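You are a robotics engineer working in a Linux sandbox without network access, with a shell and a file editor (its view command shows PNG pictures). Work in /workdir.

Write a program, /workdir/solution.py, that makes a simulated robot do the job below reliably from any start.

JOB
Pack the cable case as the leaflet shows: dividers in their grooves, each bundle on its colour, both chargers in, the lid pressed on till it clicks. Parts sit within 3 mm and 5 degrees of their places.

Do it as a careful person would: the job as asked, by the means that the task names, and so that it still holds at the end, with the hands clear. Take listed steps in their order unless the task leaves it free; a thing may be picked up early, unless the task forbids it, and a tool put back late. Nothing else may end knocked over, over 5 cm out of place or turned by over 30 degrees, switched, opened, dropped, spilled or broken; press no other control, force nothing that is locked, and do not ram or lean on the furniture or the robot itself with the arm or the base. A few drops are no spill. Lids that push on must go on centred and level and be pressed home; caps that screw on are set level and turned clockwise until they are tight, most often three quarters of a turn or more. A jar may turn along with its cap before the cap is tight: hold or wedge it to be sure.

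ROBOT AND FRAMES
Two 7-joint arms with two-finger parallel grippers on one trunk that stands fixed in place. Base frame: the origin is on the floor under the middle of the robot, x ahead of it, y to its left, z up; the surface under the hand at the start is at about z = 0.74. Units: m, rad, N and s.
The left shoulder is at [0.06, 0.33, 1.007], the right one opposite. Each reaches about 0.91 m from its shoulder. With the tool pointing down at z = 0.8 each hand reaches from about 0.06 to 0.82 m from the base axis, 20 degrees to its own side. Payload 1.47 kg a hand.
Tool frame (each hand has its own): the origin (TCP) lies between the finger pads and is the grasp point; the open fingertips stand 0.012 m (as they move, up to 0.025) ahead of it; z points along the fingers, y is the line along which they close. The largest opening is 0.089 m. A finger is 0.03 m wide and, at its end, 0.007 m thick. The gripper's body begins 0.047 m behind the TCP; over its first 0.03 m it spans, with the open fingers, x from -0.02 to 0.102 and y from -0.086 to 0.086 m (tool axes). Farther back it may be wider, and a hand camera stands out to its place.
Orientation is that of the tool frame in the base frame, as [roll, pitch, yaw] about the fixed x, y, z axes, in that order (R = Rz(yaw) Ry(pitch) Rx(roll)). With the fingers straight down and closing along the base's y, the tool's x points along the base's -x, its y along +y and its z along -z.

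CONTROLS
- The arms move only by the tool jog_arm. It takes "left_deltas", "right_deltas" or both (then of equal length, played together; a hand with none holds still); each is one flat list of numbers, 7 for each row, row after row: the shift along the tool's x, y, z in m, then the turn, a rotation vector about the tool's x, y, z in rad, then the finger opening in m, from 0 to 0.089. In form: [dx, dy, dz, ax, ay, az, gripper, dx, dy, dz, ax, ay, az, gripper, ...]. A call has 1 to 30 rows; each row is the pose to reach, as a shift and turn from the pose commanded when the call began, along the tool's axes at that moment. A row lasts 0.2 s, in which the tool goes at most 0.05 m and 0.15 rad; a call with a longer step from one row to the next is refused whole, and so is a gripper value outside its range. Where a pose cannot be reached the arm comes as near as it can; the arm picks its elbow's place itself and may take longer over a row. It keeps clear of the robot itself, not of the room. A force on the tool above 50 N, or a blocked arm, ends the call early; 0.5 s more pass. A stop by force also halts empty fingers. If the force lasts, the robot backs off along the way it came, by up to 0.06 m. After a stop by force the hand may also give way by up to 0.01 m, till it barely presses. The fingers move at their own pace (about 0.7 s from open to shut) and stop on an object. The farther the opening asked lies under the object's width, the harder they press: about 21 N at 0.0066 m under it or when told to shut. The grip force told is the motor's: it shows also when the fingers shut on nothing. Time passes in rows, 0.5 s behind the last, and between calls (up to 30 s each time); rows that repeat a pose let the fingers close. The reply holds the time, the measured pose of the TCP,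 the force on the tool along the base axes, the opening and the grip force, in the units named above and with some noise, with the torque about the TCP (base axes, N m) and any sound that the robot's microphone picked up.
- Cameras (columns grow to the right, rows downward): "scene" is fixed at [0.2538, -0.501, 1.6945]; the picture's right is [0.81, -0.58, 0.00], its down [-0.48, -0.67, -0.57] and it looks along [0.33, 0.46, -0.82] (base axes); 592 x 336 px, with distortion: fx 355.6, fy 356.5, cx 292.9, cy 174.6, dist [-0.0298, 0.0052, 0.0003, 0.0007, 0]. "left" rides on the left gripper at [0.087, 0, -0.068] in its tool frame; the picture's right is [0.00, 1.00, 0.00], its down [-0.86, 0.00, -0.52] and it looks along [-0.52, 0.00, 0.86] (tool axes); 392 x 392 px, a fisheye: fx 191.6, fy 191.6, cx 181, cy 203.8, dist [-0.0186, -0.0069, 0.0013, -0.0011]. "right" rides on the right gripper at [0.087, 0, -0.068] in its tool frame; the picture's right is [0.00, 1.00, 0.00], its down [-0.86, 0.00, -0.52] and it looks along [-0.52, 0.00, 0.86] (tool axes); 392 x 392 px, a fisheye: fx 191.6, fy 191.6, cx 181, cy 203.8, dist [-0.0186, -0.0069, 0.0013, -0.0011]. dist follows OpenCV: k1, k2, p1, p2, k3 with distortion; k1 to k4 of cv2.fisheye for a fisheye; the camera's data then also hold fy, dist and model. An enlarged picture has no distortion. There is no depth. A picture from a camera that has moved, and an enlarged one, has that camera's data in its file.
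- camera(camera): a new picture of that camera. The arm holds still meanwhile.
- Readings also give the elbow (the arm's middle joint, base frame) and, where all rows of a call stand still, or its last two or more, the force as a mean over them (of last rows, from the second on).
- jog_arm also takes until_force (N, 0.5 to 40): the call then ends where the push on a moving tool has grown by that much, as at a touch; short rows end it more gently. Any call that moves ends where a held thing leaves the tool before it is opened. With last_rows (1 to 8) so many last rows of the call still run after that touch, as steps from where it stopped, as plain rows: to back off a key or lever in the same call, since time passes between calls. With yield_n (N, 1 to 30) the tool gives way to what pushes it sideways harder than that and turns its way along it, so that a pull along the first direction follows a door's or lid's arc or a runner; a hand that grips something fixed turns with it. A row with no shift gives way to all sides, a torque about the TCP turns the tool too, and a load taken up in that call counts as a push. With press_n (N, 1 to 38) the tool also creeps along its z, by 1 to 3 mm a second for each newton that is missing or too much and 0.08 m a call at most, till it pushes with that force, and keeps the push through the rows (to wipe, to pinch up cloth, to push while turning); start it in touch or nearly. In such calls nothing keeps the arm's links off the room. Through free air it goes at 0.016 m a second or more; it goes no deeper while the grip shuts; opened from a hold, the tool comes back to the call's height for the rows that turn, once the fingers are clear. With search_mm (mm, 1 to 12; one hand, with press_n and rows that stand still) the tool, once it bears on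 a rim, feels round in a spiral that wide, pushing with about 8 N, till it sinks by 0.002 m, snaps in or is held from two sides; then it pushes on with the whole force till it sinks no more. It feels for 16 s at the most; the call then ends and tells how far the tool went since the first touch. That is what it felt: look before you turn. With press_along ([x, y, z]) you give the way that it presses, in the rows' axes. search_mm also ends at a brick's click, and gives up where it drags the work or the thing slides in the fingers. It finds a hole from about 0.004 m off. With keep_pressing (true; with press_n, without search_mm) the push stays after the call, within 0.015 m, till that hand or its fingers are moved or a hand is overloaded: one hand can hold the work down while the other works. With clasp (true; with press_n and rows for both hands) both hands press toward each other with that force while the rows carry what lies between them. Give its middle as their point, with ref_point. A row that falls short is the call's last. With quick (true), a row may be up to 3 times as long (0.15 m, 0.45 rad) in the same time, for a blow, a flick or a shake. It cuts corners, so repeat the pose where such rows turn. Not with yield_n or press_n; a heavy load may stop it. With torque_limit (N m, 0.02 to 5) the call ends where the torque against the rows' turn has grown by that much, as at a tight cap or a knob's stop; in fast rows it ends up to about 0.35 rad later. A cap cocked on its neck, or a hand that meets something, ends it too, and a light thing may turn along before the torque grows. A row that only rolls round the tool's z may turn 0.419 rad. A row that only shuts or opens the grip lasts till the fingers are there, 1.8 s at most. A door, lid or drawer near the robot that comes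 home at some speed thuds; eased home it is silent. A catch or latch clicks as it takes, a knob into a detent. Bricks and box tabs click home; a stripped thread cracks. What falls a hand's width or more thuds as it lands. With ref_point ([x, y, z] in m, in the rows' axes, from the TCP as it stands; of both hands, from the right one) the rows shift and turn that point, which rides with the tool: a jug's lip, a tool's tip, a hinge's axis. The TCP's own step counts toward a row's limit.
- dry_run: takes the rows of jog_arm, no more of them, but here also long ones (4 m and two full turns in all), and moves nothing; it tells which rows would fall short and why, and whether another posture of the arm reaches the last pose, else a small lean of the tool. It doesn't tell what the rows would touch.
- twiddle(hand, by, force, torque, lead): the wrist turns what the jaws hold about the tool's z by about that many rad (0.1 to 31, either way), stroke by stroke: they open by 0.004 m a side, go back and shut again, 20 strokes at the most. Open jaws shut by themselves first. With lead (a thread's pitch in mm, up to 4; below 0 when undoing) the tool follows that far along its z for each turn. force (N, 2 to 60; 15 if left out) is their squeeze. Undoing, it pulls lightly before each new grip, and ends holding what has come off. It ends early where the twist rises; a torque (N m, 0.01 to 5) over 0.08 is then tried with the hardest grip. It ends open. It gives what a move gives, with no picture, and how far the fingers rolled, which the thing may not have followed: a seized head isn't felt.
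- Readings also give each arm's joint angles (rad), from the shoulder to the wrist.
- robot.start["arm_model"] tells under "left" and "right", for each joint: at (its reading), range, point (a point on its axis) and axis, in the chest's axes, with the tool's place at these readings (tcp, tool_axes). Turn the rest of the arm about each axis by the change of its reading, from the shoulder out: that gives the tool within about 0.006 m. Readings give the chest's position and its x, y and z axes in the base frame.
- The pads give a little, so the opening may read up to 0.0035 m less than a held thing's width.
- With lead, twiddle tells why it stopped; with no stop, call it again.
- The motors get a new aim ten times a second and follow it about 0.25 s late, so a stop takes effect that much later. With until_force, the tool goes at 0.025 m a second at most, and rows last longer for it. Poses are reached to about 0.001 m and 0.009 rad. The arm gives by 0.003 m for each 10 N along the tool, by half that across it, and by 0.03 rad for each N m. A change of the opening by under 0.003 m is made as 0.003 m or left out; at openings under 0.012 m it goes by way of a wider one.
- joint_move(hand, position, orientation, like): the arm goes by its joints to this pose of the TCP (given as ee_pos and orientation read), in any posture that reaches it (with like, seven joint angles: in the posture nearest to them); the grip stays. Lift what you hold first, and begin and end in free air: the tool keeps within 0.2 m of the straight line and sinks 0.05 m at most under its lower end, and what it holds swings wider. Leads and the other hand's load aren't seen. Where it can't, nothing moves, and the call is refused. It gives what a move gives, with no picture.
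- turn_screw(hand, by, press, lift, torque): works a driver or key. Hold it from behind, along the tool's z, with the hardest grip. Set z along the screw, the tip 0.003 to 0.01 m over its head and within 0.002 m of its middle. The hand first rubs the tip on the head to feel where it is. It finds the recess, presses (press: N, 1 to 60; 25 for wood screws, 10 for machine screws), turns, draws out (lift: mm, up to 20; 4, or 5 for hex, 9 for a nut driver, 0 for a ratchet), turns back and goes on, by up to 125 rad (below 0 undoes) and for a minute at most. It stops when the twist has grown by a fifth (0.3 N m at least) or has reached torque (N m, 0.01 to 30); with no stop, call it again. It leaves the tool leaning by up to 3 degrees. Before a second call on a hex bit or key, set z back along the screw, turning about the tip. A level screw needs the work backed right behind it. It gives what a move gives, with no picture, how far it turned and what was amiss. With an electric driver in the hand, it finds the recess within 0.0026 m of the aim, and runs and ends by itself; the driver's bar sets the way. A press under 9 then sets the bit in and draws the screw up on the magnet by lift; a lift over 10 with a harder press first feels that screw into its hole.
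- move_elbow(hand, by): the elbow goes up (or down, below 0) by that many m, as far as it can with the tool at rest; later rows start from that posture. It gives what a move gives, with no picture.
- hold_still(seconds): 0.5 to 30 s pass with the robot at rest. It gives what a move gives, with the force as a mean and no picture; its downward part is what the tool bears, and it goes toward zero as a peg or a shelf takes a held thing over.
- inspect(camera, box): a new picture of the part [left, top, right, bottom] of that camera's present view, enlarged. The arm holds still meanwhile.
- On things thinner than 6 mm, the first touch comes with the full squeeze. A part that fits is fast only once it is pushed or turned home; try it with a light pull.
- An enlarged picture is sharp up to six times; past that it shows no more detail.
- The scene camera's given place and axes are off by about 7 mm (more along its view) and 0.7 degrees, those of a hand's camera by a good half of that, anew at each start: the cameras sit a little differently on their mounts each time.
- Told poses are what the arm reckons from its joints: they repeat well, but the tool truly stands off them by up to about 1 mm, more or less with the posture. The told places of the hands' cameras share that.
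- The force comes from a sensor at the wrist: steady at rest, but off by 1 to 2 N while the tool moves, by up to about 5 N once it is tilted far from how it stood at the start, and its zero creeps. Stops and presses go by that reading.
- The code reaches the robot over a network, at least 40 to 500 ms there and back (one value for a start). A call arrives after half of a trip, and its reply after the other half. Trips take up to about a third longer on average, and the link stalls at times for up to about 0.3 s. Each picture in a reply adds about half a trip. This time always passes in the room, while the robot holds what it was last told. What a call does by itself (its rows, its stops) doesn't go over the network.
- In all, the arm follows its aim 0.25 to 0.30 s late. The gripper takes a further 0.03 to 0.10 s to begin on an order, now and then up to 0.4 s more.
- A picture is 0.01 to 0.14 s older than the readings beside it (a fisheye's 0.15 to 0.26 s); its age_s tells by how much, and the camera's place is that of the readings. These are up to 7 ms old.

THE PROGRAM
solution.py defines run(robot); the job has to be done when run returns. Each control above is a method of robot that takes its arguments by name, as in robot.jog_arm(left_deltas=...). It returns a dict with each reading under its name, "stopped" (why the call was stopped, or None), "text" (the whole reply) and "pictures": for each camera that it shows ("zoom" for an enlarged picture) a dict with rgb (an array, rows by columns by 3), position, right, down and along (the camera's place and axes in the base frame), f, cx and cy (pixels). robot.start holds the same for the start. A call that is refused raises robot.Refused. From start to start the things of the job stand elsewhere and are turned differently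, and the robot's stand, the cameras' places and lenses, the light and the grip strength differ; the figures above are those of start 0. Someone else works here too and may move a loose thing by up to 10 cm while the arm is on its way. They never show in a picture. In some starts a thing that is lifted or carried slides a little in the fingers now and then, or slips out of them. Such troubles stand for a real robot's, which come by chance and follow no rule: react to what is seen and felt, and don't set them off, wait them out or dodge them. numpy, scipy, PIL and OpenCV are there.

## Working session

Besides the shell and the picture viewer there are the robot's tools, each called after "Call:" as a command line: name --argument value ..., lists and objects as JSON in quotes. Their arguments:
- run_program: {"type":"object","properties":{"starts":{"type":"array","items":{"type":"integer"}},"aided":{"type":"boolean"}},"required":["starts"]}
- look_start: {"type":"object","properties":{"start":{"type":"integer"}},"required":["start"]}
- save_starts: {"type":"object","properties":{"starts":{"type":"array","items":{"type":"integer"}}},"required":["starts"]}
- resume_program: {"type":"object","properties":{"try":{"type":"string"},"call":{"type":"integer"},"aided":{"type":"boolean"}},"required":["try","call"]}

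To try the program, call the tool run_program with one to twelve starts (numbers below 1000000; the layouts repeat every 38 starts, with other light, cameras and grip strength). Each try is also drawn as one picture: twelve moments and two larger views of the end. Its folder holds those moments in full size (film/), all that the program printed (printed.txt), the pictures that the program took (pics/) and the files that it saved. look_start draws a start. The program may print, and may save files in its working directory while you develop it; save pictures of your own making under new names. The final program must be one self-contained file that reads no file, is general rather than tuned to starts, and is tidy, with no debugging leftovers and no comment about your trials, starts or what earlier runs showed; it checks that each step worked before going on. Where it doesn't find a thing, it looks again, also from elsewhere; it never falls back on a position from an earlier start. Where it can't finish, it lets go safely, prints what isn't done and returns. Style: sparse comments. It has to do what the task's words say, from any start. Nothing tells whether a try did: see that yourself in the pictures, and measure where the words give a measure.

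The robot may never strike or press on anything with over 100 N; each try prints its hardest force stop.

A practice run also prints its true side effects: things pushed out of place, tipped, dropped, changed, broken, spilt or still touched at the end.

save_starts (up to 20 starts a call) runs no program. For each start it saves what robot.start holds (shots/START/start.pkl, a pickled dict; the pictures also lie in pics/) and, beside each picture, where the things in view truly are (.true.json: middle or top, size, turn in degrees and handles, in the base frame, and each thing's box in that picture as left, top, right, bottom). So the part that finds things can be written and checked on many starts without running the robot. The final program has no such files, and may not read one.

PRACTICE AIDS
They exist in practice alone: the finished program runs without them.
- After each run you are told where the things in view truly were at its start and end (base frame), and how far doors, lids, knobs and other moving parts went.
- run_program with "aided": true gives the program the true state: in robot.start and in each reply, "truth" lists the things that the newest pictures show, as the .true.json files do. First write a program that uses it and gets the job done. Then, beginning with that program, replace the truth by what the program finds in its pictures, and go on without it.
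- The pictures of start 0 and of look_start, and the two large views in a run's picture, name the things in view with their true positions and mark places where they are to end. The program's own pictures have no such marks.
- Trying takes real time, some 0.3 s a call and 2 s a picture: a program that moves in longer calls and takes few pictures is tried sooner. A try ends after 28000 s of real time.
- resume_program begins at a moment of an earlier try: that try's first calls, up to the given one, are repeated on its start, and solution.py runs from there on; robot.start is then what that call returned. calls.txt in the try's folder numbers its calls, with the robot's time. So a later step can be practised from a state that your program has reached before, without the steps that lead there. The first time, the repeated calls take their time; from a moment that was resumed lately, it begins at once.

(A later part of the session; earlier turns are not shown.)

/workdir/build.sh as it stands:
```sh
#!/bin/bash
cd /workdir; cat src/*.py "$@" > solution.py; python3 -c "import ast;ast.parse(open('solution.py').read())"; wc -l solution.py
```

```bash
cd /workdir && cat src/q_pack.py dev/rec.py dev/run.py dev/load.py
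```

```text
class Packer(Bench):
    """The steps of the leaflet."""

    def set_divider(self, groove):
        seat = shift(0, GROOVES[groove], FLOOR)
        for rough in self.search(divider_blobs, (0.05, -0.275), 34 * MM, MM):
            grasp = self.plan(
                Grasp(rough @ end, approach, hold, seat @ way)
                for approach, hold in pinches(shift(-0.004, 0, 0.013), (0,), (15, 22, 8, 30, 0))
                for end in HALF_TURNS for way in HALF_TURNS
            )
            if grasp:
                break
        else:
            raise Setback("no divider was found")

        def sight(arm, pose):
            view = arm.look(apply(pose, (0.005, 0, DIVIDER_TOP)), 0.08)
            return refine(view, raised(pose, arm.height + 3 * MM - pose[2, 3]), divider_outline, 10 * MM, LYING, 0.55)

        self.take(grasp, sight, 0.016, (1.5 * MM, 4.5 * MM))
        self.insert_divider(grasp)
        self.release(0.014)
        grasp.arm.rise(0.05)
        view = grasp.arm.look(apply(self.case @ seat, (0, 0, DIVIDER_TOP)), 0.08)
        if refine(view, self.case @ seat, divider_outline, 2 * MM, LYING, 0.5) is None:
            raise Setback("the divider is not in its grooves")

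    def insert_divider(self, grasp):
        """Puts the end under the camera into its groove, swings the other end in and lowers both."""
        arm, slope, depth = grasp.arm, 4.5 * DEG, 5.5 * MM

        def pose(sunk, tilt, along, side=0.0, swing=0.0):
            corner = grasp.seat @ shift(DIVIDER_END + along, side, RIM - FLOOR - sunk)
            return corner @ turn(z=-swing / (2 * DIVIDER_END)) @ turn(y=tilt) @ shift(-DIVIDER_END) @ grasp.hold

        self.hover(arm, pose(-0.012, slope, 0))
        view = arm.look(apply(grasp.carried, (0.045, 0, DIVIDER_TOP)), 0.04)
        seen = refine(view, grasp.carried, divider_outline, 2 * MM, (3 * MM, MM, 0.3 * MM, 0.002, 0.003, 0.01), 0.5)
        if seen is None:
            raise Setback("the divider was not seen in the fingers")
        grasp.hold = inv(seen) @ arm.tool
        offsets = np.array([0, 0.5, -0.5, 0.1, 1, -1, -0.2, 1.5, -1.5]) * MM
        side = self.probe(arm, lambda side: [self.case @ pose(sunk, slope, -1.2 * MM, side) for sunk in (-3 * MM, depth)],
                          offsets)
        self.probe(arm, lambda swing: [self.case @ pose(depth, tilt, 0.6 * MM, side, side * 0 + swing) for tilt in (slope, 0)],
                   offsets)
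        floor = raised(arm.aim, depth - (RIM - FLOOR))
        arm.feel(raised(floor, 4 * MM), force=6, pace=2.5 * MM)
        arm.feel(raised(floor, -3 * MM), force=6)
        if arm.tool[2, 3] > floor[2, 3] + 2.2 * MM:
            raise Setback("the divider stuck in its grooves")

    def free_spots(self):
        """Poses on the bare table in front of the board, x along the table."""
        view = self.inspect(apply(self.origin, (-0.15, 0, 0)), 0.27)[1][0]
        for y in (0, 0.06, -0.06, 0.12, -0.12, 0.18, -0.18):
            spot = self.origin @ shift(-0.15, y, TABLE - self.origin[2, 3]) @ turn(z=np.pi / 2)
            chart = Chart(view, spot, 0.08, 0.045, 3 * MM)
            red, green, blue = chart.rgb[chart.seen].T
            if chart.seen.mean() > 0.8 and ((red > green) & (green > 1.15 * blue) & (blue > 0.35 * red)).mean() > 0.99:
                yield spot

    def set_aside(self, thing, holds, follow_up, sight, gap, widths):
        """Moves a thing to a free spot, turned so that follow_up(pose) offers a grasp that works."""
        places = (spot @ turn(z=yaw * DEG) for spot in self.free_spots() for yaw in (0, 180, 25, -25, 155, -155))
        places = list(itertools.islice((place for place in places if self.plan(follow_up(place))), 6))
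        grasp = self.plan(Grasp(thing, approach, hold, inv(self.case) @ place)
                          for approach, hold in holds for place in places)
        if grasp is None:
            raise Setback("it lies out of reach")
        place = self.case @ grasp.seat
        self.take(grasp, sight, gap, widths)
        grasp.arm.travel(raised(place @ grasp.hold, 0.02))
        grasp.arm.feel(raised(place @ grasp.hold, -4 * MM), pace=1.5 * MM)
        self.release(gap)
        grasp.arm.rise(0.05)
        return place

    def examine_bundle(self, colour, centre):
        views = self.inspect(centre, 0.175, 0.08, (0.045, -0.045))[1]
        return measure_bundle(views, colour, centre, self.off_limits)

    def find_bundle(self, colour):
        def blobs(chart, ignore):
            return (place_of(box) for _, box in bundle_blobs(chart, colour, ignore))

        for centre in self.search(blobs, (0.08, 0.31), 13 * MM, 1.3 * MM):
            if (bundle := self.examine_bundle(colour, centre)) is not None:
                return bundle
        raise Setback(f"the {COLOURS[colour]} bundle was not found")

    def lay_bundle(self, colour):
        seat, tip = shift(0, LANES[colour], FLOOR), TIPS[colour]

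        def plug_grasps(bundle):
            """Only the fingers' lower corners take the plug, so that they fit into the lane."""
            for lean in np.array([30, 25, 35, 20, 40]) * DEG:
                corner = tip[0] - 0.7 * MM + 0.02 * (lean - 30 * DEG)
                hold = pinch(shift(corner + 0.015 * np.cos(lean), 0.85 * tip[1], tip[2] - 5.9 * MM), 0, lean)
                yield Grasp(bundle, hold, hold, seat)

        def sight(arm, pose):
            view = arm.look(apply(pose, (0, 0, 0.015)), 0.072)
            trace = trace_bundle(view, colour, apply(pose, (0, 0, 0.015)), self.off_limits)
            if trace is None:
                return None
            tip_height, loop_height = apply(pose, [tip, LOOPS[colour]])[:, 2]
            seen = bundle_pose(colour, at_height(view, trace[0], tip_height), at_height(view, trace[2], loop_height))
            return seen if distance(seen, pose) < 6 * MM else None

        bundle = self.find_bundle(colour)
        if tilt_of(bundle) > 40 * DEG:
            raise Setback("the bundle lies upside down")
        if (grasp := self.plan(plug_grasps(bundle))) is None:
            holds = list(pinches(shift(0.0055, 0, 0.007), (0, np.pi), (0, 10, 20, 30), ROLLS))
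            place = self.set_aside(bundle, holds, plug_grasps, sight, 0.038, (0.017, 0.03))
            bundle = self.examine_bundle(colour, apply(place, (0, 0, 0.013)))
            if bundle is None or (grasp := self.plan(plug_grasps(bundle))) is None:
                raise Setback("the bundle did not stay as it was set down")
        self.take(grasp, sight, 0.021, (9.5 * MM, 13 * MM))
        self.lower_bundle(grasp, colour)

    def lower_bundle(self, grasp, colour):
        arm, tip = grasp.arm, TIPS[colour]
        other_lane = shift(0, LANES[(2, 3, 4, 1, 2)[colour]], RIM + 0.014)
        self.hover(arm, other_lane @ grasp.hold)
        carried = grasp.carried
        view = arm.look(apply(carried, (0, 0, 0.015)), 0.068)
        trace = trace_bundle(view, colour, apply(carried, (0, 0, 0.015)), lambda chart: ~chart.within(carried, 0.07, 0.032))
        if trace is None:
            raise Setback("the bundle was not seen in the fingers")
        tip_height, loop_height = apply(carried, [tip, LOOPS[colour]])[:, 2]
        seen = bundle_pose(colour, at_height(view, trace[0], tip_height), at_height(view, trace[2], loop_height))
        hold = inv(seen) @ arm.tool
        corner, back = apply(hold, [(-0.015, 0, 0.025), (-0.015, 0, 0.008)])
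        squeeze = corner[1] - np.clip(corner[1], -0.8 * MM, 0.8 * MM)
        goal = (self.case @ grasp.seat @ shift(0.035 + np.clip(-0.063 - back[0], 0, 2 * MM), 0, 0.5 * MM)
                @ turn(z=squeeze / 0.08) @ shift(-0.035) @ hold)
        arm.move(raised(goal, 0.04))
        self.probe(arm, lambda offset: (raised(shift(*offset) @ goal, 0.036), shift(*offset) @ goal),
                   np.array([(0, 0, 0), (0.8, 0, 0), (0.5, 0.8, 0), (0.5, -0.8, 0)]) * MM)
        self.release(arm.opening + 2.6 * MM)
        arm.rise(0.016, pace=4 * MM)
        arm.gap = 0.03
        arm.rise(0.03)

    def seat_charger(self, pocket):
        seat = shift(0, BAY, FLOOR) @ HALF_TURNS[pocket] @ shift(-0.0393)

        def holds(leans, rolls):
            return list(pinches(shift(0.001, 0, 0.012), (0, np.pi), leans, rolls, 0.036))

        def grasps(charger, leans=(0, 10, 20), rolls=ROLLS[:7]):
            return (Grasp(charger, approach, hold, seat) for approach, hold in holds(leans, rolls))

        def examine(centre):
            return measure_charger(self.inspect(centre, 0.175, 0.06, (0.045, -0.045))[1], centre, self.off_limits)

        def sight(arm, pose):
            view = arm.look(apply(pose, (0, 0, 0.012)), 0.05)
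            return refine(view, pose, charger_outline, 7 * MM, (3 * MM, 3 * MM, MM, 0.03, 0.03, 0.05), 0.6)

        for box in self.search(charger_blobs, (0.05, -0.275), 16 * MM, 1.5 * MM):
            if (charger := examine(place_of(box))) is not None:
                break
        else:
            raise Setback("no charger was found")
        if (grasp := self.plan(grasps(charger))) is None:
            place = self.set_aside(charger, holds((0, 10, 20, 30), ROLLS), lambda pose: grasps(pose, (0,), (0,)),
                                   sight, 0.046, (0.034, 0.038))
            charger = examine(apply(place, (0, 0, 0.016)))
            if charger is None or (grasp := self.plan(grasps(charger))) is None:
                raise Setback("the charger did not stay as it was set down")
        self.take(grasp, sight, 0.046, (0.034, 0.038))
        self.lower_charger(grasp)

    def lower_charger(self, grasp):
        arm = grasp.arm
        self.hover(arm, raised(grasp.seat @ grasp.hold, 0.04))
        view = arm.look(apply(grasp.carried, (0, 0, 0.012)), 0.045)
        seen = refine(view, grasp.carried, charger_outline, 2 * MM, HELD, 0.5)
        if seen is None:
            raise Setback("the charger was not seen in the fingers")
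        grasp.hold = inv(seen) @ arm.tool
        goal = self.case @ grasp.seat @ grasp.hold
        arm.move(raised(goal, 0.036))
        arm.feel(raised(goal, 0.021), pace=3 * MM)
        offsets = np.array([(0, 0), (0, 0.6), (0, -0.6), (0.8, 0), (-0.8, 0), (0.8, 1), (-0.8, -1), (0.8, -1), (-0.8, 1)])
        self.probe(arm, lambda offset: [shift(*offset, z) @ goal for z in (0.02, 3 * MM)], offsets * MM)
        arm.feel(raised(arm.aim, -7 * MM), force=4)
        width = arm.opening
        for slack in (1.7, 2.0, 2.3):
            arm.grip(0.0)
            arm.grip(width + slack * MM)
            if arm.squeeze < 1.5:
                break
        self.grasp = None
        arm.rise(0.016, pace=3 * MM)
        arm.gap = 0.046
        arm.rise(0.03)

    def close_lid(self):
        seat = shift(z=RIM) @ turn(z=np.pi / 2)
        for rough in self.search(lid_blobs, (0.15, 0), LID_TOP, 2 * MM):
            grasp = self.plan(
                Grasp(rough @ end, approach, hold, seat @ way)
                for approach, hold in pinches(shift(z=LID_TOP + 2 * MM), (0,), (10, 0, 20, 30, 40), ROLLS[:7])
                for end in HALF_TURNS for way in HALF_TURNS if (rough @ end)[:3, 0] @ (self.case @ seat @ way)[:3, 0] > -0.1
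            )
            if grasp:
                break
        else:
            raise Setback("the lid was not found")

        def sight(arm, pose):
            return refine(arm.look(), raised(pose, arm.height - pose[2, 3]), lid_outline, 12 * MM, LYING, 0.55)

        self.take(grasp, sight, 0.034, (0.014, 0.018))
        arm = grasp.arm
        arm.move(raised(grasp.thing @ grasp.hold, 0.012))
        seen = refine(arm.look(), grasp.carried, lid_outline, 2 * MM, (3 * MM, MM, MM, 0.005, 0.01, 0.01), 0.5)
        if seen is None:
            raise Setback("the lid was not seen in the fingers")
        grasp.hold = inv(seen) @ arm.tool

        def pose(sunk, tilt, gap):
            corner = grasp.seat @ shift(*LID_HALF + gap, -sunk)
            return corner @ turn(-3 * DEG * tilt, 1.2 * DEG * tilt) @ shift(*-LID_HALF) @ grasp.hold

        self.hover(arm, pose(-0.025, 0, 0))
        depth = 4.5 * MM
        self.probe(arm, lambda gap: [self.case @ pose(sunk, 1, gap) for sunk in (-4 * MM, depth)], (2.5 * MM, 4 * MM))
        self.probe(arm, lambda gap: [self.case @ pose(depth, tilt, gap) for tilt in (1, 0)],
                   np.array([-1.2, -2, -3]) * MM, force=4)
        arm.feel(raised(arm.aim, -0.02), force=35, pace=2 * MM)
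        if "snap" not in arm.reply["text"] and "click" not in arm.reply["text"]:
            raise Setback("the lid did not click")
        self.release(0.034)
        arm.rise(0.06)

    def pack(self):
        self.prepare()
        for groove in reversed(range(4)):
            self.persist(self.set_divider, groove)
            self.outline = case_outline(dividers=True)
        self.outline = case_outline(patches=False)
        for colour in range(5):
            self.persist(self.lay_bundle, colour)
        for pocket in range(2):
            self.persist(self.seat_charger, pocket)
        self.persist(self.close_lid)
        for arm in self.arms:
            arm.travel(arm.home)


import pickle, sys, traceback
np.set_printoptions(precision=2, suppress=True, linewidth=200)
class Recorder:
    def __init__(s, robot):
        s.r, s.start, s.Refused, s.log, s.last, s.n, s.arms, s.tag = robot, robot.start, robot.Refused, [], robot.start, 0, {}, None
    def __getattr__(s, name):
        def call(**kw):
            s.n += 1
            r = getattr(s.r, name)(**kw); s.last = {**s.last, **r}
            if name in ('camera', 'inspect'):
                h = kw['camera']; p = dict(r['pictures']['zoom' if name == 'inspect' else h])
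                p['rgb'] = cv2.imencode('.png', p['rgb'])[1]
                stack = [f.name for f in traceback.extract_stack()[:-1]]
                e = dict(n=s.n, side=h, pic=p, stack=stack[stack.index('run') + 1:] if 'run' in stack else stack, truth=r.get('truth'), clock=s.last['clock'], tag=s.tag)
                if h != 'scene':
                    T = s.arms[h].tool
                    e.update(tool=T, opening=s.arms[h].opening, mount=s.arms[h].mount, height=getattr(s.arms[h], 'height', None), case=s.job.case)
                s.log.append(e)
            return r
        return call
    def things(s, name): return [t for t in s.last['truth'] if t['name'] == name]
    def dump(s): pickle.dump(s.log, open('log.pkl', 'wb'))
    def attach(s, job):
        s.job = job; s.arms = {a.side: a for a in job.arms}
class Watch(Recorder):
    """Logs the true state: slides in the hand, stops, results."""
    ref = None
    def __getattr__(s, name):
        inner = Recorder.__getattr__(s, name)
        def call(**kw):
            r = inner(**kw); g = s.job.grasp if 'job' in s.__dict__ else None
            if name == 'jog_arm':
                h = 'left' if 'left_deltas' in kw else 'right'
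                T = shift(*r[h + '_ee_pos']); T[:3, :3] = Rotation.from_euler('xyz', r[h + '_orientation']).as_matrix()
                heard = [l for l in r['text'].split('\n') if 'heard' in l]
                s.trace.write(f"{s.n} t{r['clock']} {[f.name for f in traceback.extract_stack()[:-1] if f.name not in ('follow','call','persist','pack','run','<module>')][-3:]} {h} {(apply(inv(s.job.case), place_of(T)) * 1000).round(1) if s.job.case is not None else ''} F{r[h + '_force']} op{r[h + '_opening']} g{r[h + '_grip_force']} {r['stopped'] or ''} {heard or ''}\n")
                if r['stopped'] and 'grown' not in r['stopped'] and 'until' not in r['stopped'] and 'touch' not in r['stopped']: print('  #', s.n, r['stopped'][:150])
                if heard: print('  #', s.n, heard)
                if g and r.get('truth'):
                    c = apply(T @ inv(g.hold), (0, 0, 0.013)); t = min(r['truth'], key=lambda t: norm(c - t['centre']) + (t['name'] in ('cable case', 'green work board')))
                    p = apply(inv(T), t['centre']) * 1000
                    s.trace.write(f"      {t['name']} in tool {p.round(1)} yaw {t['yaw']} tilt {t['tilt']}\n")
                    if s.ref is None or s.ref[0] is not g: s.ref = [g, p, 0]
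                    s.ref[2] += 1
                    if norm(p - s.ref[1]) > 3.2:
                        if s.ref[2] > 1: print('  # slid', s.n, t['name'], (p - s.ref[1]).round(0), 'tilt', t['tilt'], 'op', r[h + '_opening'])
                        s.ref[1] = p
            return r
        return call
def verdict(truth):
    """Errors of the parts from their places, in the true case's frame."""
    c = [t for t in truth if t['name'] == 'cable case']
    if not c: return 'no case'
    c = c[0]; yaw = (c['yaw'] + 180) % 180 - 90; C = level((*c['centre'][:2], 0.748), np.radians(yaw)); out = []
    for t in truth:
        p = apply(inv(C), t['centre']) * 1000; a = t['yaw'] - yaw
        if abs(p[0]) > 75 or abs(p[1]) > 160: continue
        if t['name'] == 'case divider': d = p - (0, GROOVES[np.abs(GROOVES * 1000 - p[1]).argmin()] * 1000, 19.5); a = (a + 90) % 180 - 90
        elif t['name'] == 'cable bundle': d = p - (0, LANES[np.abs(LANES * 1000 - p[1]).argmin()] * 1000, 17)
        elif t['name'] == 'travel charger': d = p - (31 * np.sign(p[0]), BAY * 1000, 15.3); a = (a - 90 * np.sign(p[0]) + 180) % 360 - 180
        elif t['name'] == 'case lid': d = p - (0, 0, 43); a = a % 180 - 90
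        else: continue
        out.append(f"{t['name'].split()[1][:3]}({d[0]:.0f},{d[1]:.0f},{d[2]:.0f},{a:.0f},t{t['tilt']})" + ('!!' if norm(d) > 2.9 or abs(a) > 4 or t['tilt'] > 4 else ''))
    return f"{len(out)}: " + ' '.join(out).replace('-0,', '0,')
def run(robot):
    R = Watch(robot); R.trace = open('trace.txt', 'w'); job = Packer(R); R.attach(job)
    probe = job.probe
    def counted(arm, stroke, offsets, force=3.0):
        n = R.n; r = probe(arm, stroke, offsets, force); R.trace.write(f'   probe {(R.n - n) // 2}\n'); R.probes.append((R.n - n) // 2); return r
    job.probe = counted; R.probes = []
    try: MAIN(job, R)
    except Setback as e: print('GAVE UP', e)
    finally:
        R.dump(); R.trace.close(); print('probes', ''.join(map(str, R.probes)))
        if R.last.get('truth'): print(verdict(R.last['truth']))
def MAIN(job, R): job.pack()
import pickle,json,time,glob,sys,os
for _f in sorted(glob.glob('/workdir/src/*.py')): exec(compile(open(_f).read(),_f,'exec'))
from PIL import Image
np.set_printoptions(precision=2,suppress=True,linewidth=200)
def things(s):
    T=json.load(open(f'/workdir/shots/{s}/pics/000_scene.true.json'))['things']
    for h in('left','right'):
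        for t in json.load(open(f'/workdir/shots/{s}/pics/000_{h}.true.json'))['things']:
            if not any(u['centre']==t['centre'] for u in T): T.append(t)
    return T
def show(im,name='/tmp/a.png'): Image.fromarray(np.clip(im,0,255).astype(np.uint8)).save(name)
def sheet(ims,cols,name='/tmp/a.png'):
    h=max(i.shape[0] for i in ims); w=max(i.shape[1] for i in ims); out=np.zeros((h*((len(ims)+cols-1)//cols),w*cols,3),np.uint8)
    for k,i in enumerate(ims): out[k//cols*h:k//cols*h+i.shape[0],k%cols*w:k%cols*w+i.shape[1]]=np.clip(i,0,255)
    show(out,name)
def log(run):
    L=pickle.load(open(glob.glob(f'/workdir/runs/{run}*/log.pkl')[0],'rb'))
    for e in L:
        e['pic']['rgb']=cv2.imdecode(e['pic']['rgb'],1); e['kind']=e['tag'][0] if isinstance(e['tag'],tuple) else e['tag']
    return L
def view_of(e,mount=None): return View(e['pic'],e['tool'],e['opening'],e['mount'] if mount is None else mount)
def lit(im,g=0.7): return (255*(np.clip(im,0,255)/255)**g).astype(np.uint8)
def label(im,t): im=im.copy(); cv2.putText(im,str(t),(2,12),0,0.42,(255,255,0)); return im
def dots(im,uv,c=(255,0,255),k=1):
    for u in uv: cv2.circle(im,tuple(int(round((a+.5)*k-.5)) for a in u),0,c,-1)
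    return im
RUNS=['020_start%d'%s for s in (4,8,12,23,27,29,35,66,70)]
def true_pose(t,d=0): return level((*t['centre'][:2],t['centre'][2]-t['size'][2]/2),np.radians(t['yaw']+d))
```

```bash
cd /workdir && ./build.sh dev/rec.py dev/run.py
```

```text
1340 solution.py
```

Call:
run_program --starts '[0,5,6,14]' --aided true

```text
start 0: the program ran to its end; ended at 669 s after 363 calls; force stops 0; side effects: none; picture: runs/021_start0/film.png
truly, at the start (base frame, m): case divider middle [0.51, -0.29, 0.766], turned -90.0 degrees; case divider middle [0.546, -0.29, 0.766], turned -90.0 degrees; case divider middle [0.582, -0.29, 0.766], turned -90.0 degrees; case divider middle [0.618, -0.29, 0.766], turned -90.0 degrees; cable bundle middle [0.765, 0.31, 0.761], turned -71.0 degrees; cable bundle middle [0.498, 0.37, 0.761], turned -177.0 degrees; cable bundle middle [0.653, 0.344, 0.761], turned 30.0 degrees; cable bundle middle [0.543, 0.261, 0.761], turned 106.0 degrees; cable bundle middle [0.716, 0.202, 0.761], turned 0.0 degrees; travel charger middle [0.458, -0.335, 0.759], turned 158.0 degrees; travel charger middle [0.75, -0.345, 0.759], turned 24.0 degrees; case lid middle [0.718, -0.01, 0.762], turned -90.0 degrees; cable case middle [0.544, -0.01, 0.766], turned -90.0 degrees; green work board middle [0.628, -0.01, 0.75], turned -90.0 degrees; orange t-shirt middle [0.537, -0.535, 0.767], its own corners (two of the hem, then the upper outer ends) [[0.528, -0.574, 0.746], [0.546, -0.588, 0.745], [0.628, -0.542, 0.746], [0.458, -0.631, 0.745]], the middle of its top edge [0.488, -0.531, 0.745], 25% lying open
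truly, at the end (base frame, m): case divider middle [0.562, 0.092, 0.767], turned 180.0 degrees; case divider middle [0.562, 0.046, 0.767], turned 180.0 degrees; case divider middle [0.562, 0.0, 0.767], turned 180.0 degrees; case divider middle [0.62, -0.289, 0.772], turned -89.0 degrees; cable bundle middle [0.765, 0.31, 0.761], turned -71.0 degrees; cable bundle middle [0.498, 0.37, 0.761], turned -177.0 degrees; cable bundle middle [0.653, 0.344, 0.761], turned 30.0 degrees; cable bundle middle [0.543, 0.261, 0.761], turned 106.0 degrees; cable bundle middle [0.716, 0.202, 0.761], turned 0.0 degrees; travel charger middle [0.453, -0.334, 0.757], turned 158.0 degrees; travel charger middle [0.75, -0.345, 0.759], turned 24.0 degrees; case lid middle [0.718, -0.01, 0.762], turned -90.0 degrees; blue flannel middle [0.757, -0.49, 0.762], its own corners [[0.772, -0.52, 0.743], [0.748, -0.605, 0.752], [0.817, -0.552, 0.743], [0.736, -0.397, 0.745]], 26% lying open; orange t-shirt middle [0.537, -0.535, 0.767], its own corners (two of the hem, then the upper outer ends) [[0.528, -0.574, 0.746], [0.546, -0.588, 0.745], [0.628, -0.542, 0.746], [0.458, -0.631, 0.745]], the middle of its top edge [0.488, -0.531, 0.745], 25% lying open; laundry basket middle [0.55, -0.542, 0.76], turned -90.0 degrees; amenity leaflet middle [0.914, -0.205, 0.873], turned -90.0 degrees
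 tool changed by as much as was asked; the commanded pose now lies on the row's line, as far along as t
  # 315 stopped in row 5 (right hand): the force on the tool changed by as much as was asked; the commanded pose now lies on the row's line, as far along as t
  # 317 stopped in row 6 (right hand): the force on the tool changed by as much as was asked; the commanded pose now lies on the row's line, as far along as t
  # 319 stopped in row 5 (right hand): the force on the tool changed by as much as was asked; the commanded pose now lies on the row's line, as far along as t
  # slid 320 case divider [-3. -1. -1.] tilt 5 op 0.0028
set_divider: it did not go in
  # 323 stopped in row 13 (right hand): the force on the tool changed by as much as was asked; the commanded pose now lies on the row's line, as far along as 
  # 341 stopped in row 4 (right hand): the force on the tool changed by as much as was asked; the commanded pose now lies on the row's line, as far along as t
  # 343 stopped in row 4 (right hand): the force on the tool changed by as much as was asked; the commanded pose now lies on the row's line, as far along as t
  # 345 stopped in row 3 (right hand): the force on the tool changed by as much as was asked; the commanded pose now lies on the row's line, as far along as t
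  # 347 stopped in row 4 (right hand): the force on the tool changed by as much as was asked; the commanded pose now lies on the row's line, as far along as t
  # 349 stopped in row 3 (right hand): the force on the tool changed by as much as was asked; the commanded pose now lies on the row's line, as far along as t
  # 351 stopped in row 4 (right hand): the force on the tool changed by as much as was asked; the commanded pose now lies on the row's line, as far along as t
  # 353 stopped in row 4 (right hand): the force on the tool changed by as much as was asked; the commanded pose now lies on the row's line, as far along as t
  # 355 stopped in row 4 (right hand): the force on the tool changed by as much as was asked; the commanded pose now lies on the row's line, as far along as t
  # 357 stopped in row 4 (right hand): the force on the tool changed by as much as was asked; the commanded pose now lies on the row's line, as far along as t
set_divider: it did not go in
  # 360 stopped in row 15 (right hand): the force on the tool changed by as much as was asked; the commanded pose now lies on the row's line, as far along as 
GAVE UP it did not go in
probes 111111111111
no case

start 5: the program crashed; ended at 358 s after 205 calls; force stops 0; side effects: none; picture: runs/021_start5/film.png
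truly, at the start (base frame, m): case divider middle [0.51, -0.29, 0.766], turned -90.0 degrees; case divider middle [0.546, -0.29, 0.766], turned -90.0 degrees; case divider middle [0.582, -0.29, 0.766], turned -90.0 degrees; case divider middle [0.618, -0.29, 0.766], turned -90.0 degrees; cable bundle middle [0.716, 0.271, 0.761], turned 3.0 degrees; cable bundle middle [0.691, 0.384, 0.753], turned -5.0 degrees; cable bundle middle [0.567, 0.34, 0.761], turned 125.0 degrees; cable bundle middle [0.561, 0.225, 0.761], turned -5.0 degrees; cable bundle middle [0.716, 0.202, 0.761], turned 0.0 degrees; travel charger middle [0.7, -0.231, 0.759], turned 83.0 degrees; travel charger middle [0.715, -0.335, 0.759], turned -85.0 degrees; case lid middle [0.718, -0.01, 0.762], turned -90.0 degrees; cable case middle [0.544, -0.01, 0.766], turned -90.0 degrees; green work board middle [0.628, -0.01, 0.75], turned -90.0 degrees; orange t-shirt middle [0.537, -0.535, 0.767], its own corners (two of the hem, then the upper outer ends) [[0.528, -0.574, 0.746], [0.546, -0.588, 0.745], [0.628, -0.542, 0.746], [0.458, -0.631, 0.745]], the middle of its top edge [0.488, -0.531, 0.745], 25% lying open
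truly, at the end (base frame, m): case divider middle [0.55, 0.094, 0.767], turned 180.0 degrees; case divider middle [0.549, 0.002, 0.767], turned 179.0 degrees; case divider middle [0.549, -0.043, 0.767], turned 179.0 degrees; case divider middle [0.55, 0.048, 0.767], turned 179.0 degrees; cable bundle middle [0.716, 0.271, 0.761], turned 3.0 degrees; cable bundle middle [0.691, 0.384, 0.753], turned -5.0 degrees; cable bundle middle [0.567, 0.34, 0.761], turned 125.0 degrees; cable bundle middle [0.561, 0.225, 0.761], turned -5.0 degrees; cable bundle middle [0.715, 0.202, 0.761], turned 3.0 degrees; travel charger middle [0.7, -0.231, 0.759], turned 83.0 degrees; travel charger middle [0.716, -0.335, 0.759], turned -85.0 degrees; case lid middle [0.718, -0.01, 0.762], turned -90.0 degrees; green work board middle [0.628, -0.01, 0.75], turned -90.0 degrees; cable case leaflet middle [0.914, 0.235, 0.873], turned -90.0 degrees; cable case middle [0.549, -0.009, 0.766], turned -91.0 degrees; orange t-shirt middle [0.537, -0.535, 0.767], its own corners (two of the hem, then the upper outer ends) [[0.528, -0.574, 0.746], [0.546, -0.588, 0.745], [0.628, -0.542, 0.746], [0.458, -0.631, 0.745]], the middle of its top edge [0.488, -0.531, 0.745], 25% lying open
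  # 18 stopped in row 14 (left hand): the force on the tool changed by as much as was asked; the commanded pose now lies on the row's line, as far along as t
  # 37 stopped in row 13 (right hand): the force on the tool changed by as much as was asked; the commanded pose now lies on the row's line, as far along as 
  # 73 stopped in row 6 (right hand): the force on the tool changed by as much as was asked; the commanded pose now lies on the row's line, as far along as t
  # 115 stopped in row 6 (right hand): the force on the tool changed by as much as was asked; the commanded pose now lies on the row's line, as far along as t
  # 117 stopped in row 4 (right hand): the force on the tool changed by as much as was asked; the commanded pose now lies on the row's line, as far along as t
  # 121 stopped in row 6 (right hand): the force on the tool changed by as much as was asked; the commanded pose now lies on the row's line, as far along as t
lay_bundle: the bundle was not seen in the fingers
lay_bundle: the bundle was not seen in the fingers
lay_bundle: the bundle was not seen in the fingers
lay_bundle: the bundle was not seen in the fingers
GAVE UP the bundle was not seen in the fingers
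probes 11121113
Traceback (most recent call last):
  File "solution.py", line 1339, in run
    if R.last.get('truth'): print(verdict(R.last['truth']))
                                  ~~~~~~~^^^^^^^^^^^^^^^^^
  File "solution.py", line 1320, in verdict
    p = apply(inv(C), t['centre']) * 1000; a = t['yaw'] - yaw
                                               ~^^^^^^^
KeyError: 'yaw'

start 6: the program crashed; ended at 127 s after 50 calls; force stops 0; side effects: none; picture: runs/021_start6/film.png
truly, at the start (base frame, m): case divider middle [0.56, -0.24, 0.766], turned -90.0 degrees; case divider middle [0.596, -0.24, 0.766], turned -90.0 degrees; case divider middle [0.632, -0.24, 0.766], turned -90.0 degrees; case divider middle [0.668, -0.24, 0.766], turned -90.0 degrees; cable bundle middle [0.766, 0.321, 0.761], turned 3.0 degrees; cable bundle middle [0.784, 0.395, 0.761], turned -149.0 degrees; cable bundle middle [0.678, 0.428, 0.757], turned -83.0 degrees; cable bundle middle [0.634, 0.269, 0.761], turned -88.0 degrees; cable bundle middle [0.766, 0.252, 0.761], turned 0.0 degrees; travel charger middle [0.736, -0.171, 0.759], turned 84.0 degrees; travel charger middle [0.809, -0.276, 0.759], turned 0.0 degrees; case lid middle [0.768, 0.04, 0.762], turned -90.0 degrees; cable case middle [0.595, 0.04, 0.766], turned -90.0 degrees; orange t-shirt middle [0.587, -0.485, 0.767], its own corners (two of the hem, then the upper outer ends) [[0.578, -0.524, 0.746], [0.596, -0.538, 0.745], [0.678, -0.492, 0.746], [0.508, -0.581, 0.745]], the middle of its top edge [0.538, -0.481, 0.745], 25% lying open; laundry basket middle [0.6, -0.492, 0.76], turned -90.0 degrees
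truly, at the end (base frame, m): case divider middle [0.58, -0.091, 0.778], turned -146.0 degrees; case divider middle [0.597, -0.24, 0.766], turned -90.0 degrees; case divider middle [0.633, -0.24, 0.766], turned -90.0 degrees; case divider middle [0.669, -0.24, 0.766], turned -90.0 degrees; cable bundle middle [0.766, 0.321, 0.761], turned 3.0 degrees; cable bundle middle [0.784, 0.395, 0.761], turned -149.0 degrees; cable bundle middle [0.678, 0.428, 0.757], turned -83.0 degrees; cable bundle middle [0.634, 0.269, 0.761], turned -88.0 degrees; cable bundle middle [0.766, 0.252, 0.761], turned 0.0 degrees; travel charger middle [0.736, -0.171, 0.759], turned 84.0 degrees; travel charger middle [0.809, -0.276, 0.759], turned 0.0 degrees; case lid middle [0.768, 0.04, 0.762], turned -90.0 degrees; cable case middle [0.595, 0.04, 0.766], turned -90.0 degrees; green work board middle [0.678, 0.04, 0.75], turned -90.0 degrees; orange t-shirt middle [0.587, -0.485, 0.767], its own corners (two of the hem, then the upper outer ends) [[0.578, -0.524, 0.746], [0.596, -0.538, 0.745], [0.678, -0.492, 0.746], [0.508, -0.581, 0.745]], the middle of its top edge [0.538, -0.481, 0.745], 25% lying open; laundry basket middle [0.6, -0.492, 0.76], turned -90.0 degrees
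  # 19 stopped in row 14 (left hand): the force on the tool changed by as much as was asked; the commanded pose now lies on the row's line, as far along as t
  # 37 stopped in row 14 (right hand): the force on the tool changed by as much as was asked; the commanded pose now lies on the row's line, as far along as 
set_divider: the divider was not seen in the fingers
  # 50 stopped in row 15 (right hand): the held thing left the tool; the commanded pose is now the measured one
GAVE UP the right arm was stopped in row 15 (right hand): the held thing left the tool; the commanded pose is now the measured one
probes 
Traceback (most recent call last):
  File "solution.py", line 1339, in run
    if R.last.get('truth'): print(verdict(R.last['truth']))
                                  ~~~~~~~^^^^^^^^^^^^^^^^^
  File "solution.py", line 1320, in verdict
    p = apply(inv(C), t['centre']) * 1000; a = t['yaw'] - yaw
                                               ~^^^^^^^
KeyError: 'yaw'

start 14: the program crashed; ended at 446 s after 237 calls; force stops 0; side effects: none; picture: runs/021_start14/film.png
truly, at the start (base frame, m): case divider middle [0.51, -0.19, 0.766], turned -90.0 degrees; case divider middle [0.546, -0.19, 0.766], turned -90.0 degrees; case divider middle [0.582, -0.19, 0.766], turned -90.0 degrees; case divider middle [0.618, -0.19, 0.766], turned -90.0 degrees; cable bundle middle [0.716, 0.371, 0.761], turned 3.0 degrees; cable bundle middle [0.668, 0.44, 0.761], turned 7.0 degrees; cable bundle middle [0.538, 0.414, 0.761], turned -14.0 degrees; cable bundle middle [0.555, 0.293, 0.761], turned -169.0 degrees; cable bundle middle [0.716, 0.302, 0.761], turned 0.0 degrees; travel charger middle [0.756, -0.114, 0.759], turned 53.0 degrees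; travel charger middle [0.775, -0.232, 0.759], turned -175.0 degrees; case lid middle [0.718, 0.09, 0.762], turned -90.0 degrees; cable case middle [0.545, 0.09, 0.766], turned -90.0 degrees; green work board middle [0.628, 0.09, 0.75], turned -90.0 degrees; orange t-shirt middle [0.537, -0.435, 0.767], its own corners (two of the hem, then the upper outer ends) [[0.528, -0.474, 0.746], [0.546, -0.488, 0.745], [0.628, -0.442, 0.746], [0.458, -0.531, 0.745]], the middle of its top edge [0.488, -0.431, 0.745], 25% lying open; laundry basket middle [0.55, -0.442, 0.76], turned -90.0 degrees
truly, at the end (base frame, m): case divider middle [0.549, 0.196, 0.767], turned -180.0 degrees; case divider middle [0.549, 0.15, 0.767], turned -179.0 degrees; case divider middle [0.55, 0.104, 0.767], turned -180.0 degrees; case divider middle [0.55, 0.058, 0.767], turned -180.0 degrees; cable bundle middle [0.716, 0.371, 0.761], turned 3.0 degrees; cable bundle middle [0.668, 0.44, 0.761], turned 7.0 degrees; cable bundle middle [0.538, 0.414, 0.761], turned -14.0 degrees; cable bundle middle [0.555, 0.293, 0.761], turned -169.0 degrees; cable bundle middle [0.717, 0.301, 0.761], turned -3.0 degrees; travel charger middle [0.756, -0.114, 0.759], turned 53.0 degrees; travel charger middle [0.775, -0.232, 0.759], turned -175.0 degrees; case lid middle [0.718, 0.09, 0.762], turned -90.0 degrees; cable case leaflet middle [0.914, 0.335, 0.873], turned -90.0 degrees; green work board middle [0.628, 0.09, 0.75], turned -90.0 degrees; cable case middle [0.549, 0.093, 0.766], turned -90.0 degrees; orange t-shirt middle [0.537, -0.435, 0.767], its own corners (two of the hem, then the upper outer ends) [[0.528, -0.474, 0.746], [0.546, -0.488, 0.745], [0.628, -0.442, 0.746], [0.458, -0.531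, 0.745]], the middle of its top edge [0.488, -0.431, 0.745], 25% lying open
changed by as much as was asked; the commanded pose now lies on the row's line, as far along as t
  # 125 stopped in row 6 (right hand): the force on the tool changed by as much as was asked; the commanded pose now lies on the row's line, as far along as t
  # 127 stopped in row 6 (right hand): the force on the tool changed by as much as was asked; the commanded pose now lies on the row's line, as far along as t
  # 155 stopped in row 20 (left hand): the force on the tool changed by as much as was asked; the commanded pose now lies on the row's line, as far along as t
  # 157 stopped in row 20 (left hand): the force on the tool changed by as much as was asked; the commanded pose now lies on the row's line, as far along as t
  # 159 stopped in row 21 (left hand): the force on the tool changed by as much as was asked; the commanded pose now lies on the row's line, as far along as t
  # 161 stopped in row 20 (left hand): the force on the tool changed by as much as was asked; the commanded pose now lies on the row's line, as far along as t
lay_bundle: it did not go in
lay_bundle: the bundle was not seen in the fingers
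  # 205 stopped in row 21 (left hand): the force on the tool changed by as much as was asked; the commanded pose now lies on the row's line, as far along as t
  # 207 stopped in row 20 (left hand): the force on the tool changed by as much as was asked; the commanded pose now lies on the row's line, as far along as t
  # 209 stopped in row 20 (left hand): the force on the tool changed by as much as was asked; the commanded pose now lies on the row's line, as far along as t
  # 211 stopped in row 19 (left hand): the force on the tool changed by as much as was asked; the commanded pose now lies on the row's line, as far along as t
lay_bundle: it did not go in
lay_bundle: the bundle was not seen in the fingers
GAVE UP the bundle was not seen in the fingers
probes 31311123
Traceback (most recent call last):
  File "solution.py", line 1339, in run
    if R.last.get('truth'): print(verdict(R.last['truth']))
                                  ~~~~~~~^^^^^^^^^^^^^^^^^
  File "solution.py", line 1320, in verdict
    p = apply(inv(C), t['centre']) * 1000; a = t['yaw'] - yaw
                                               ~^^^^^^^
KeyError: 'yaw'
```

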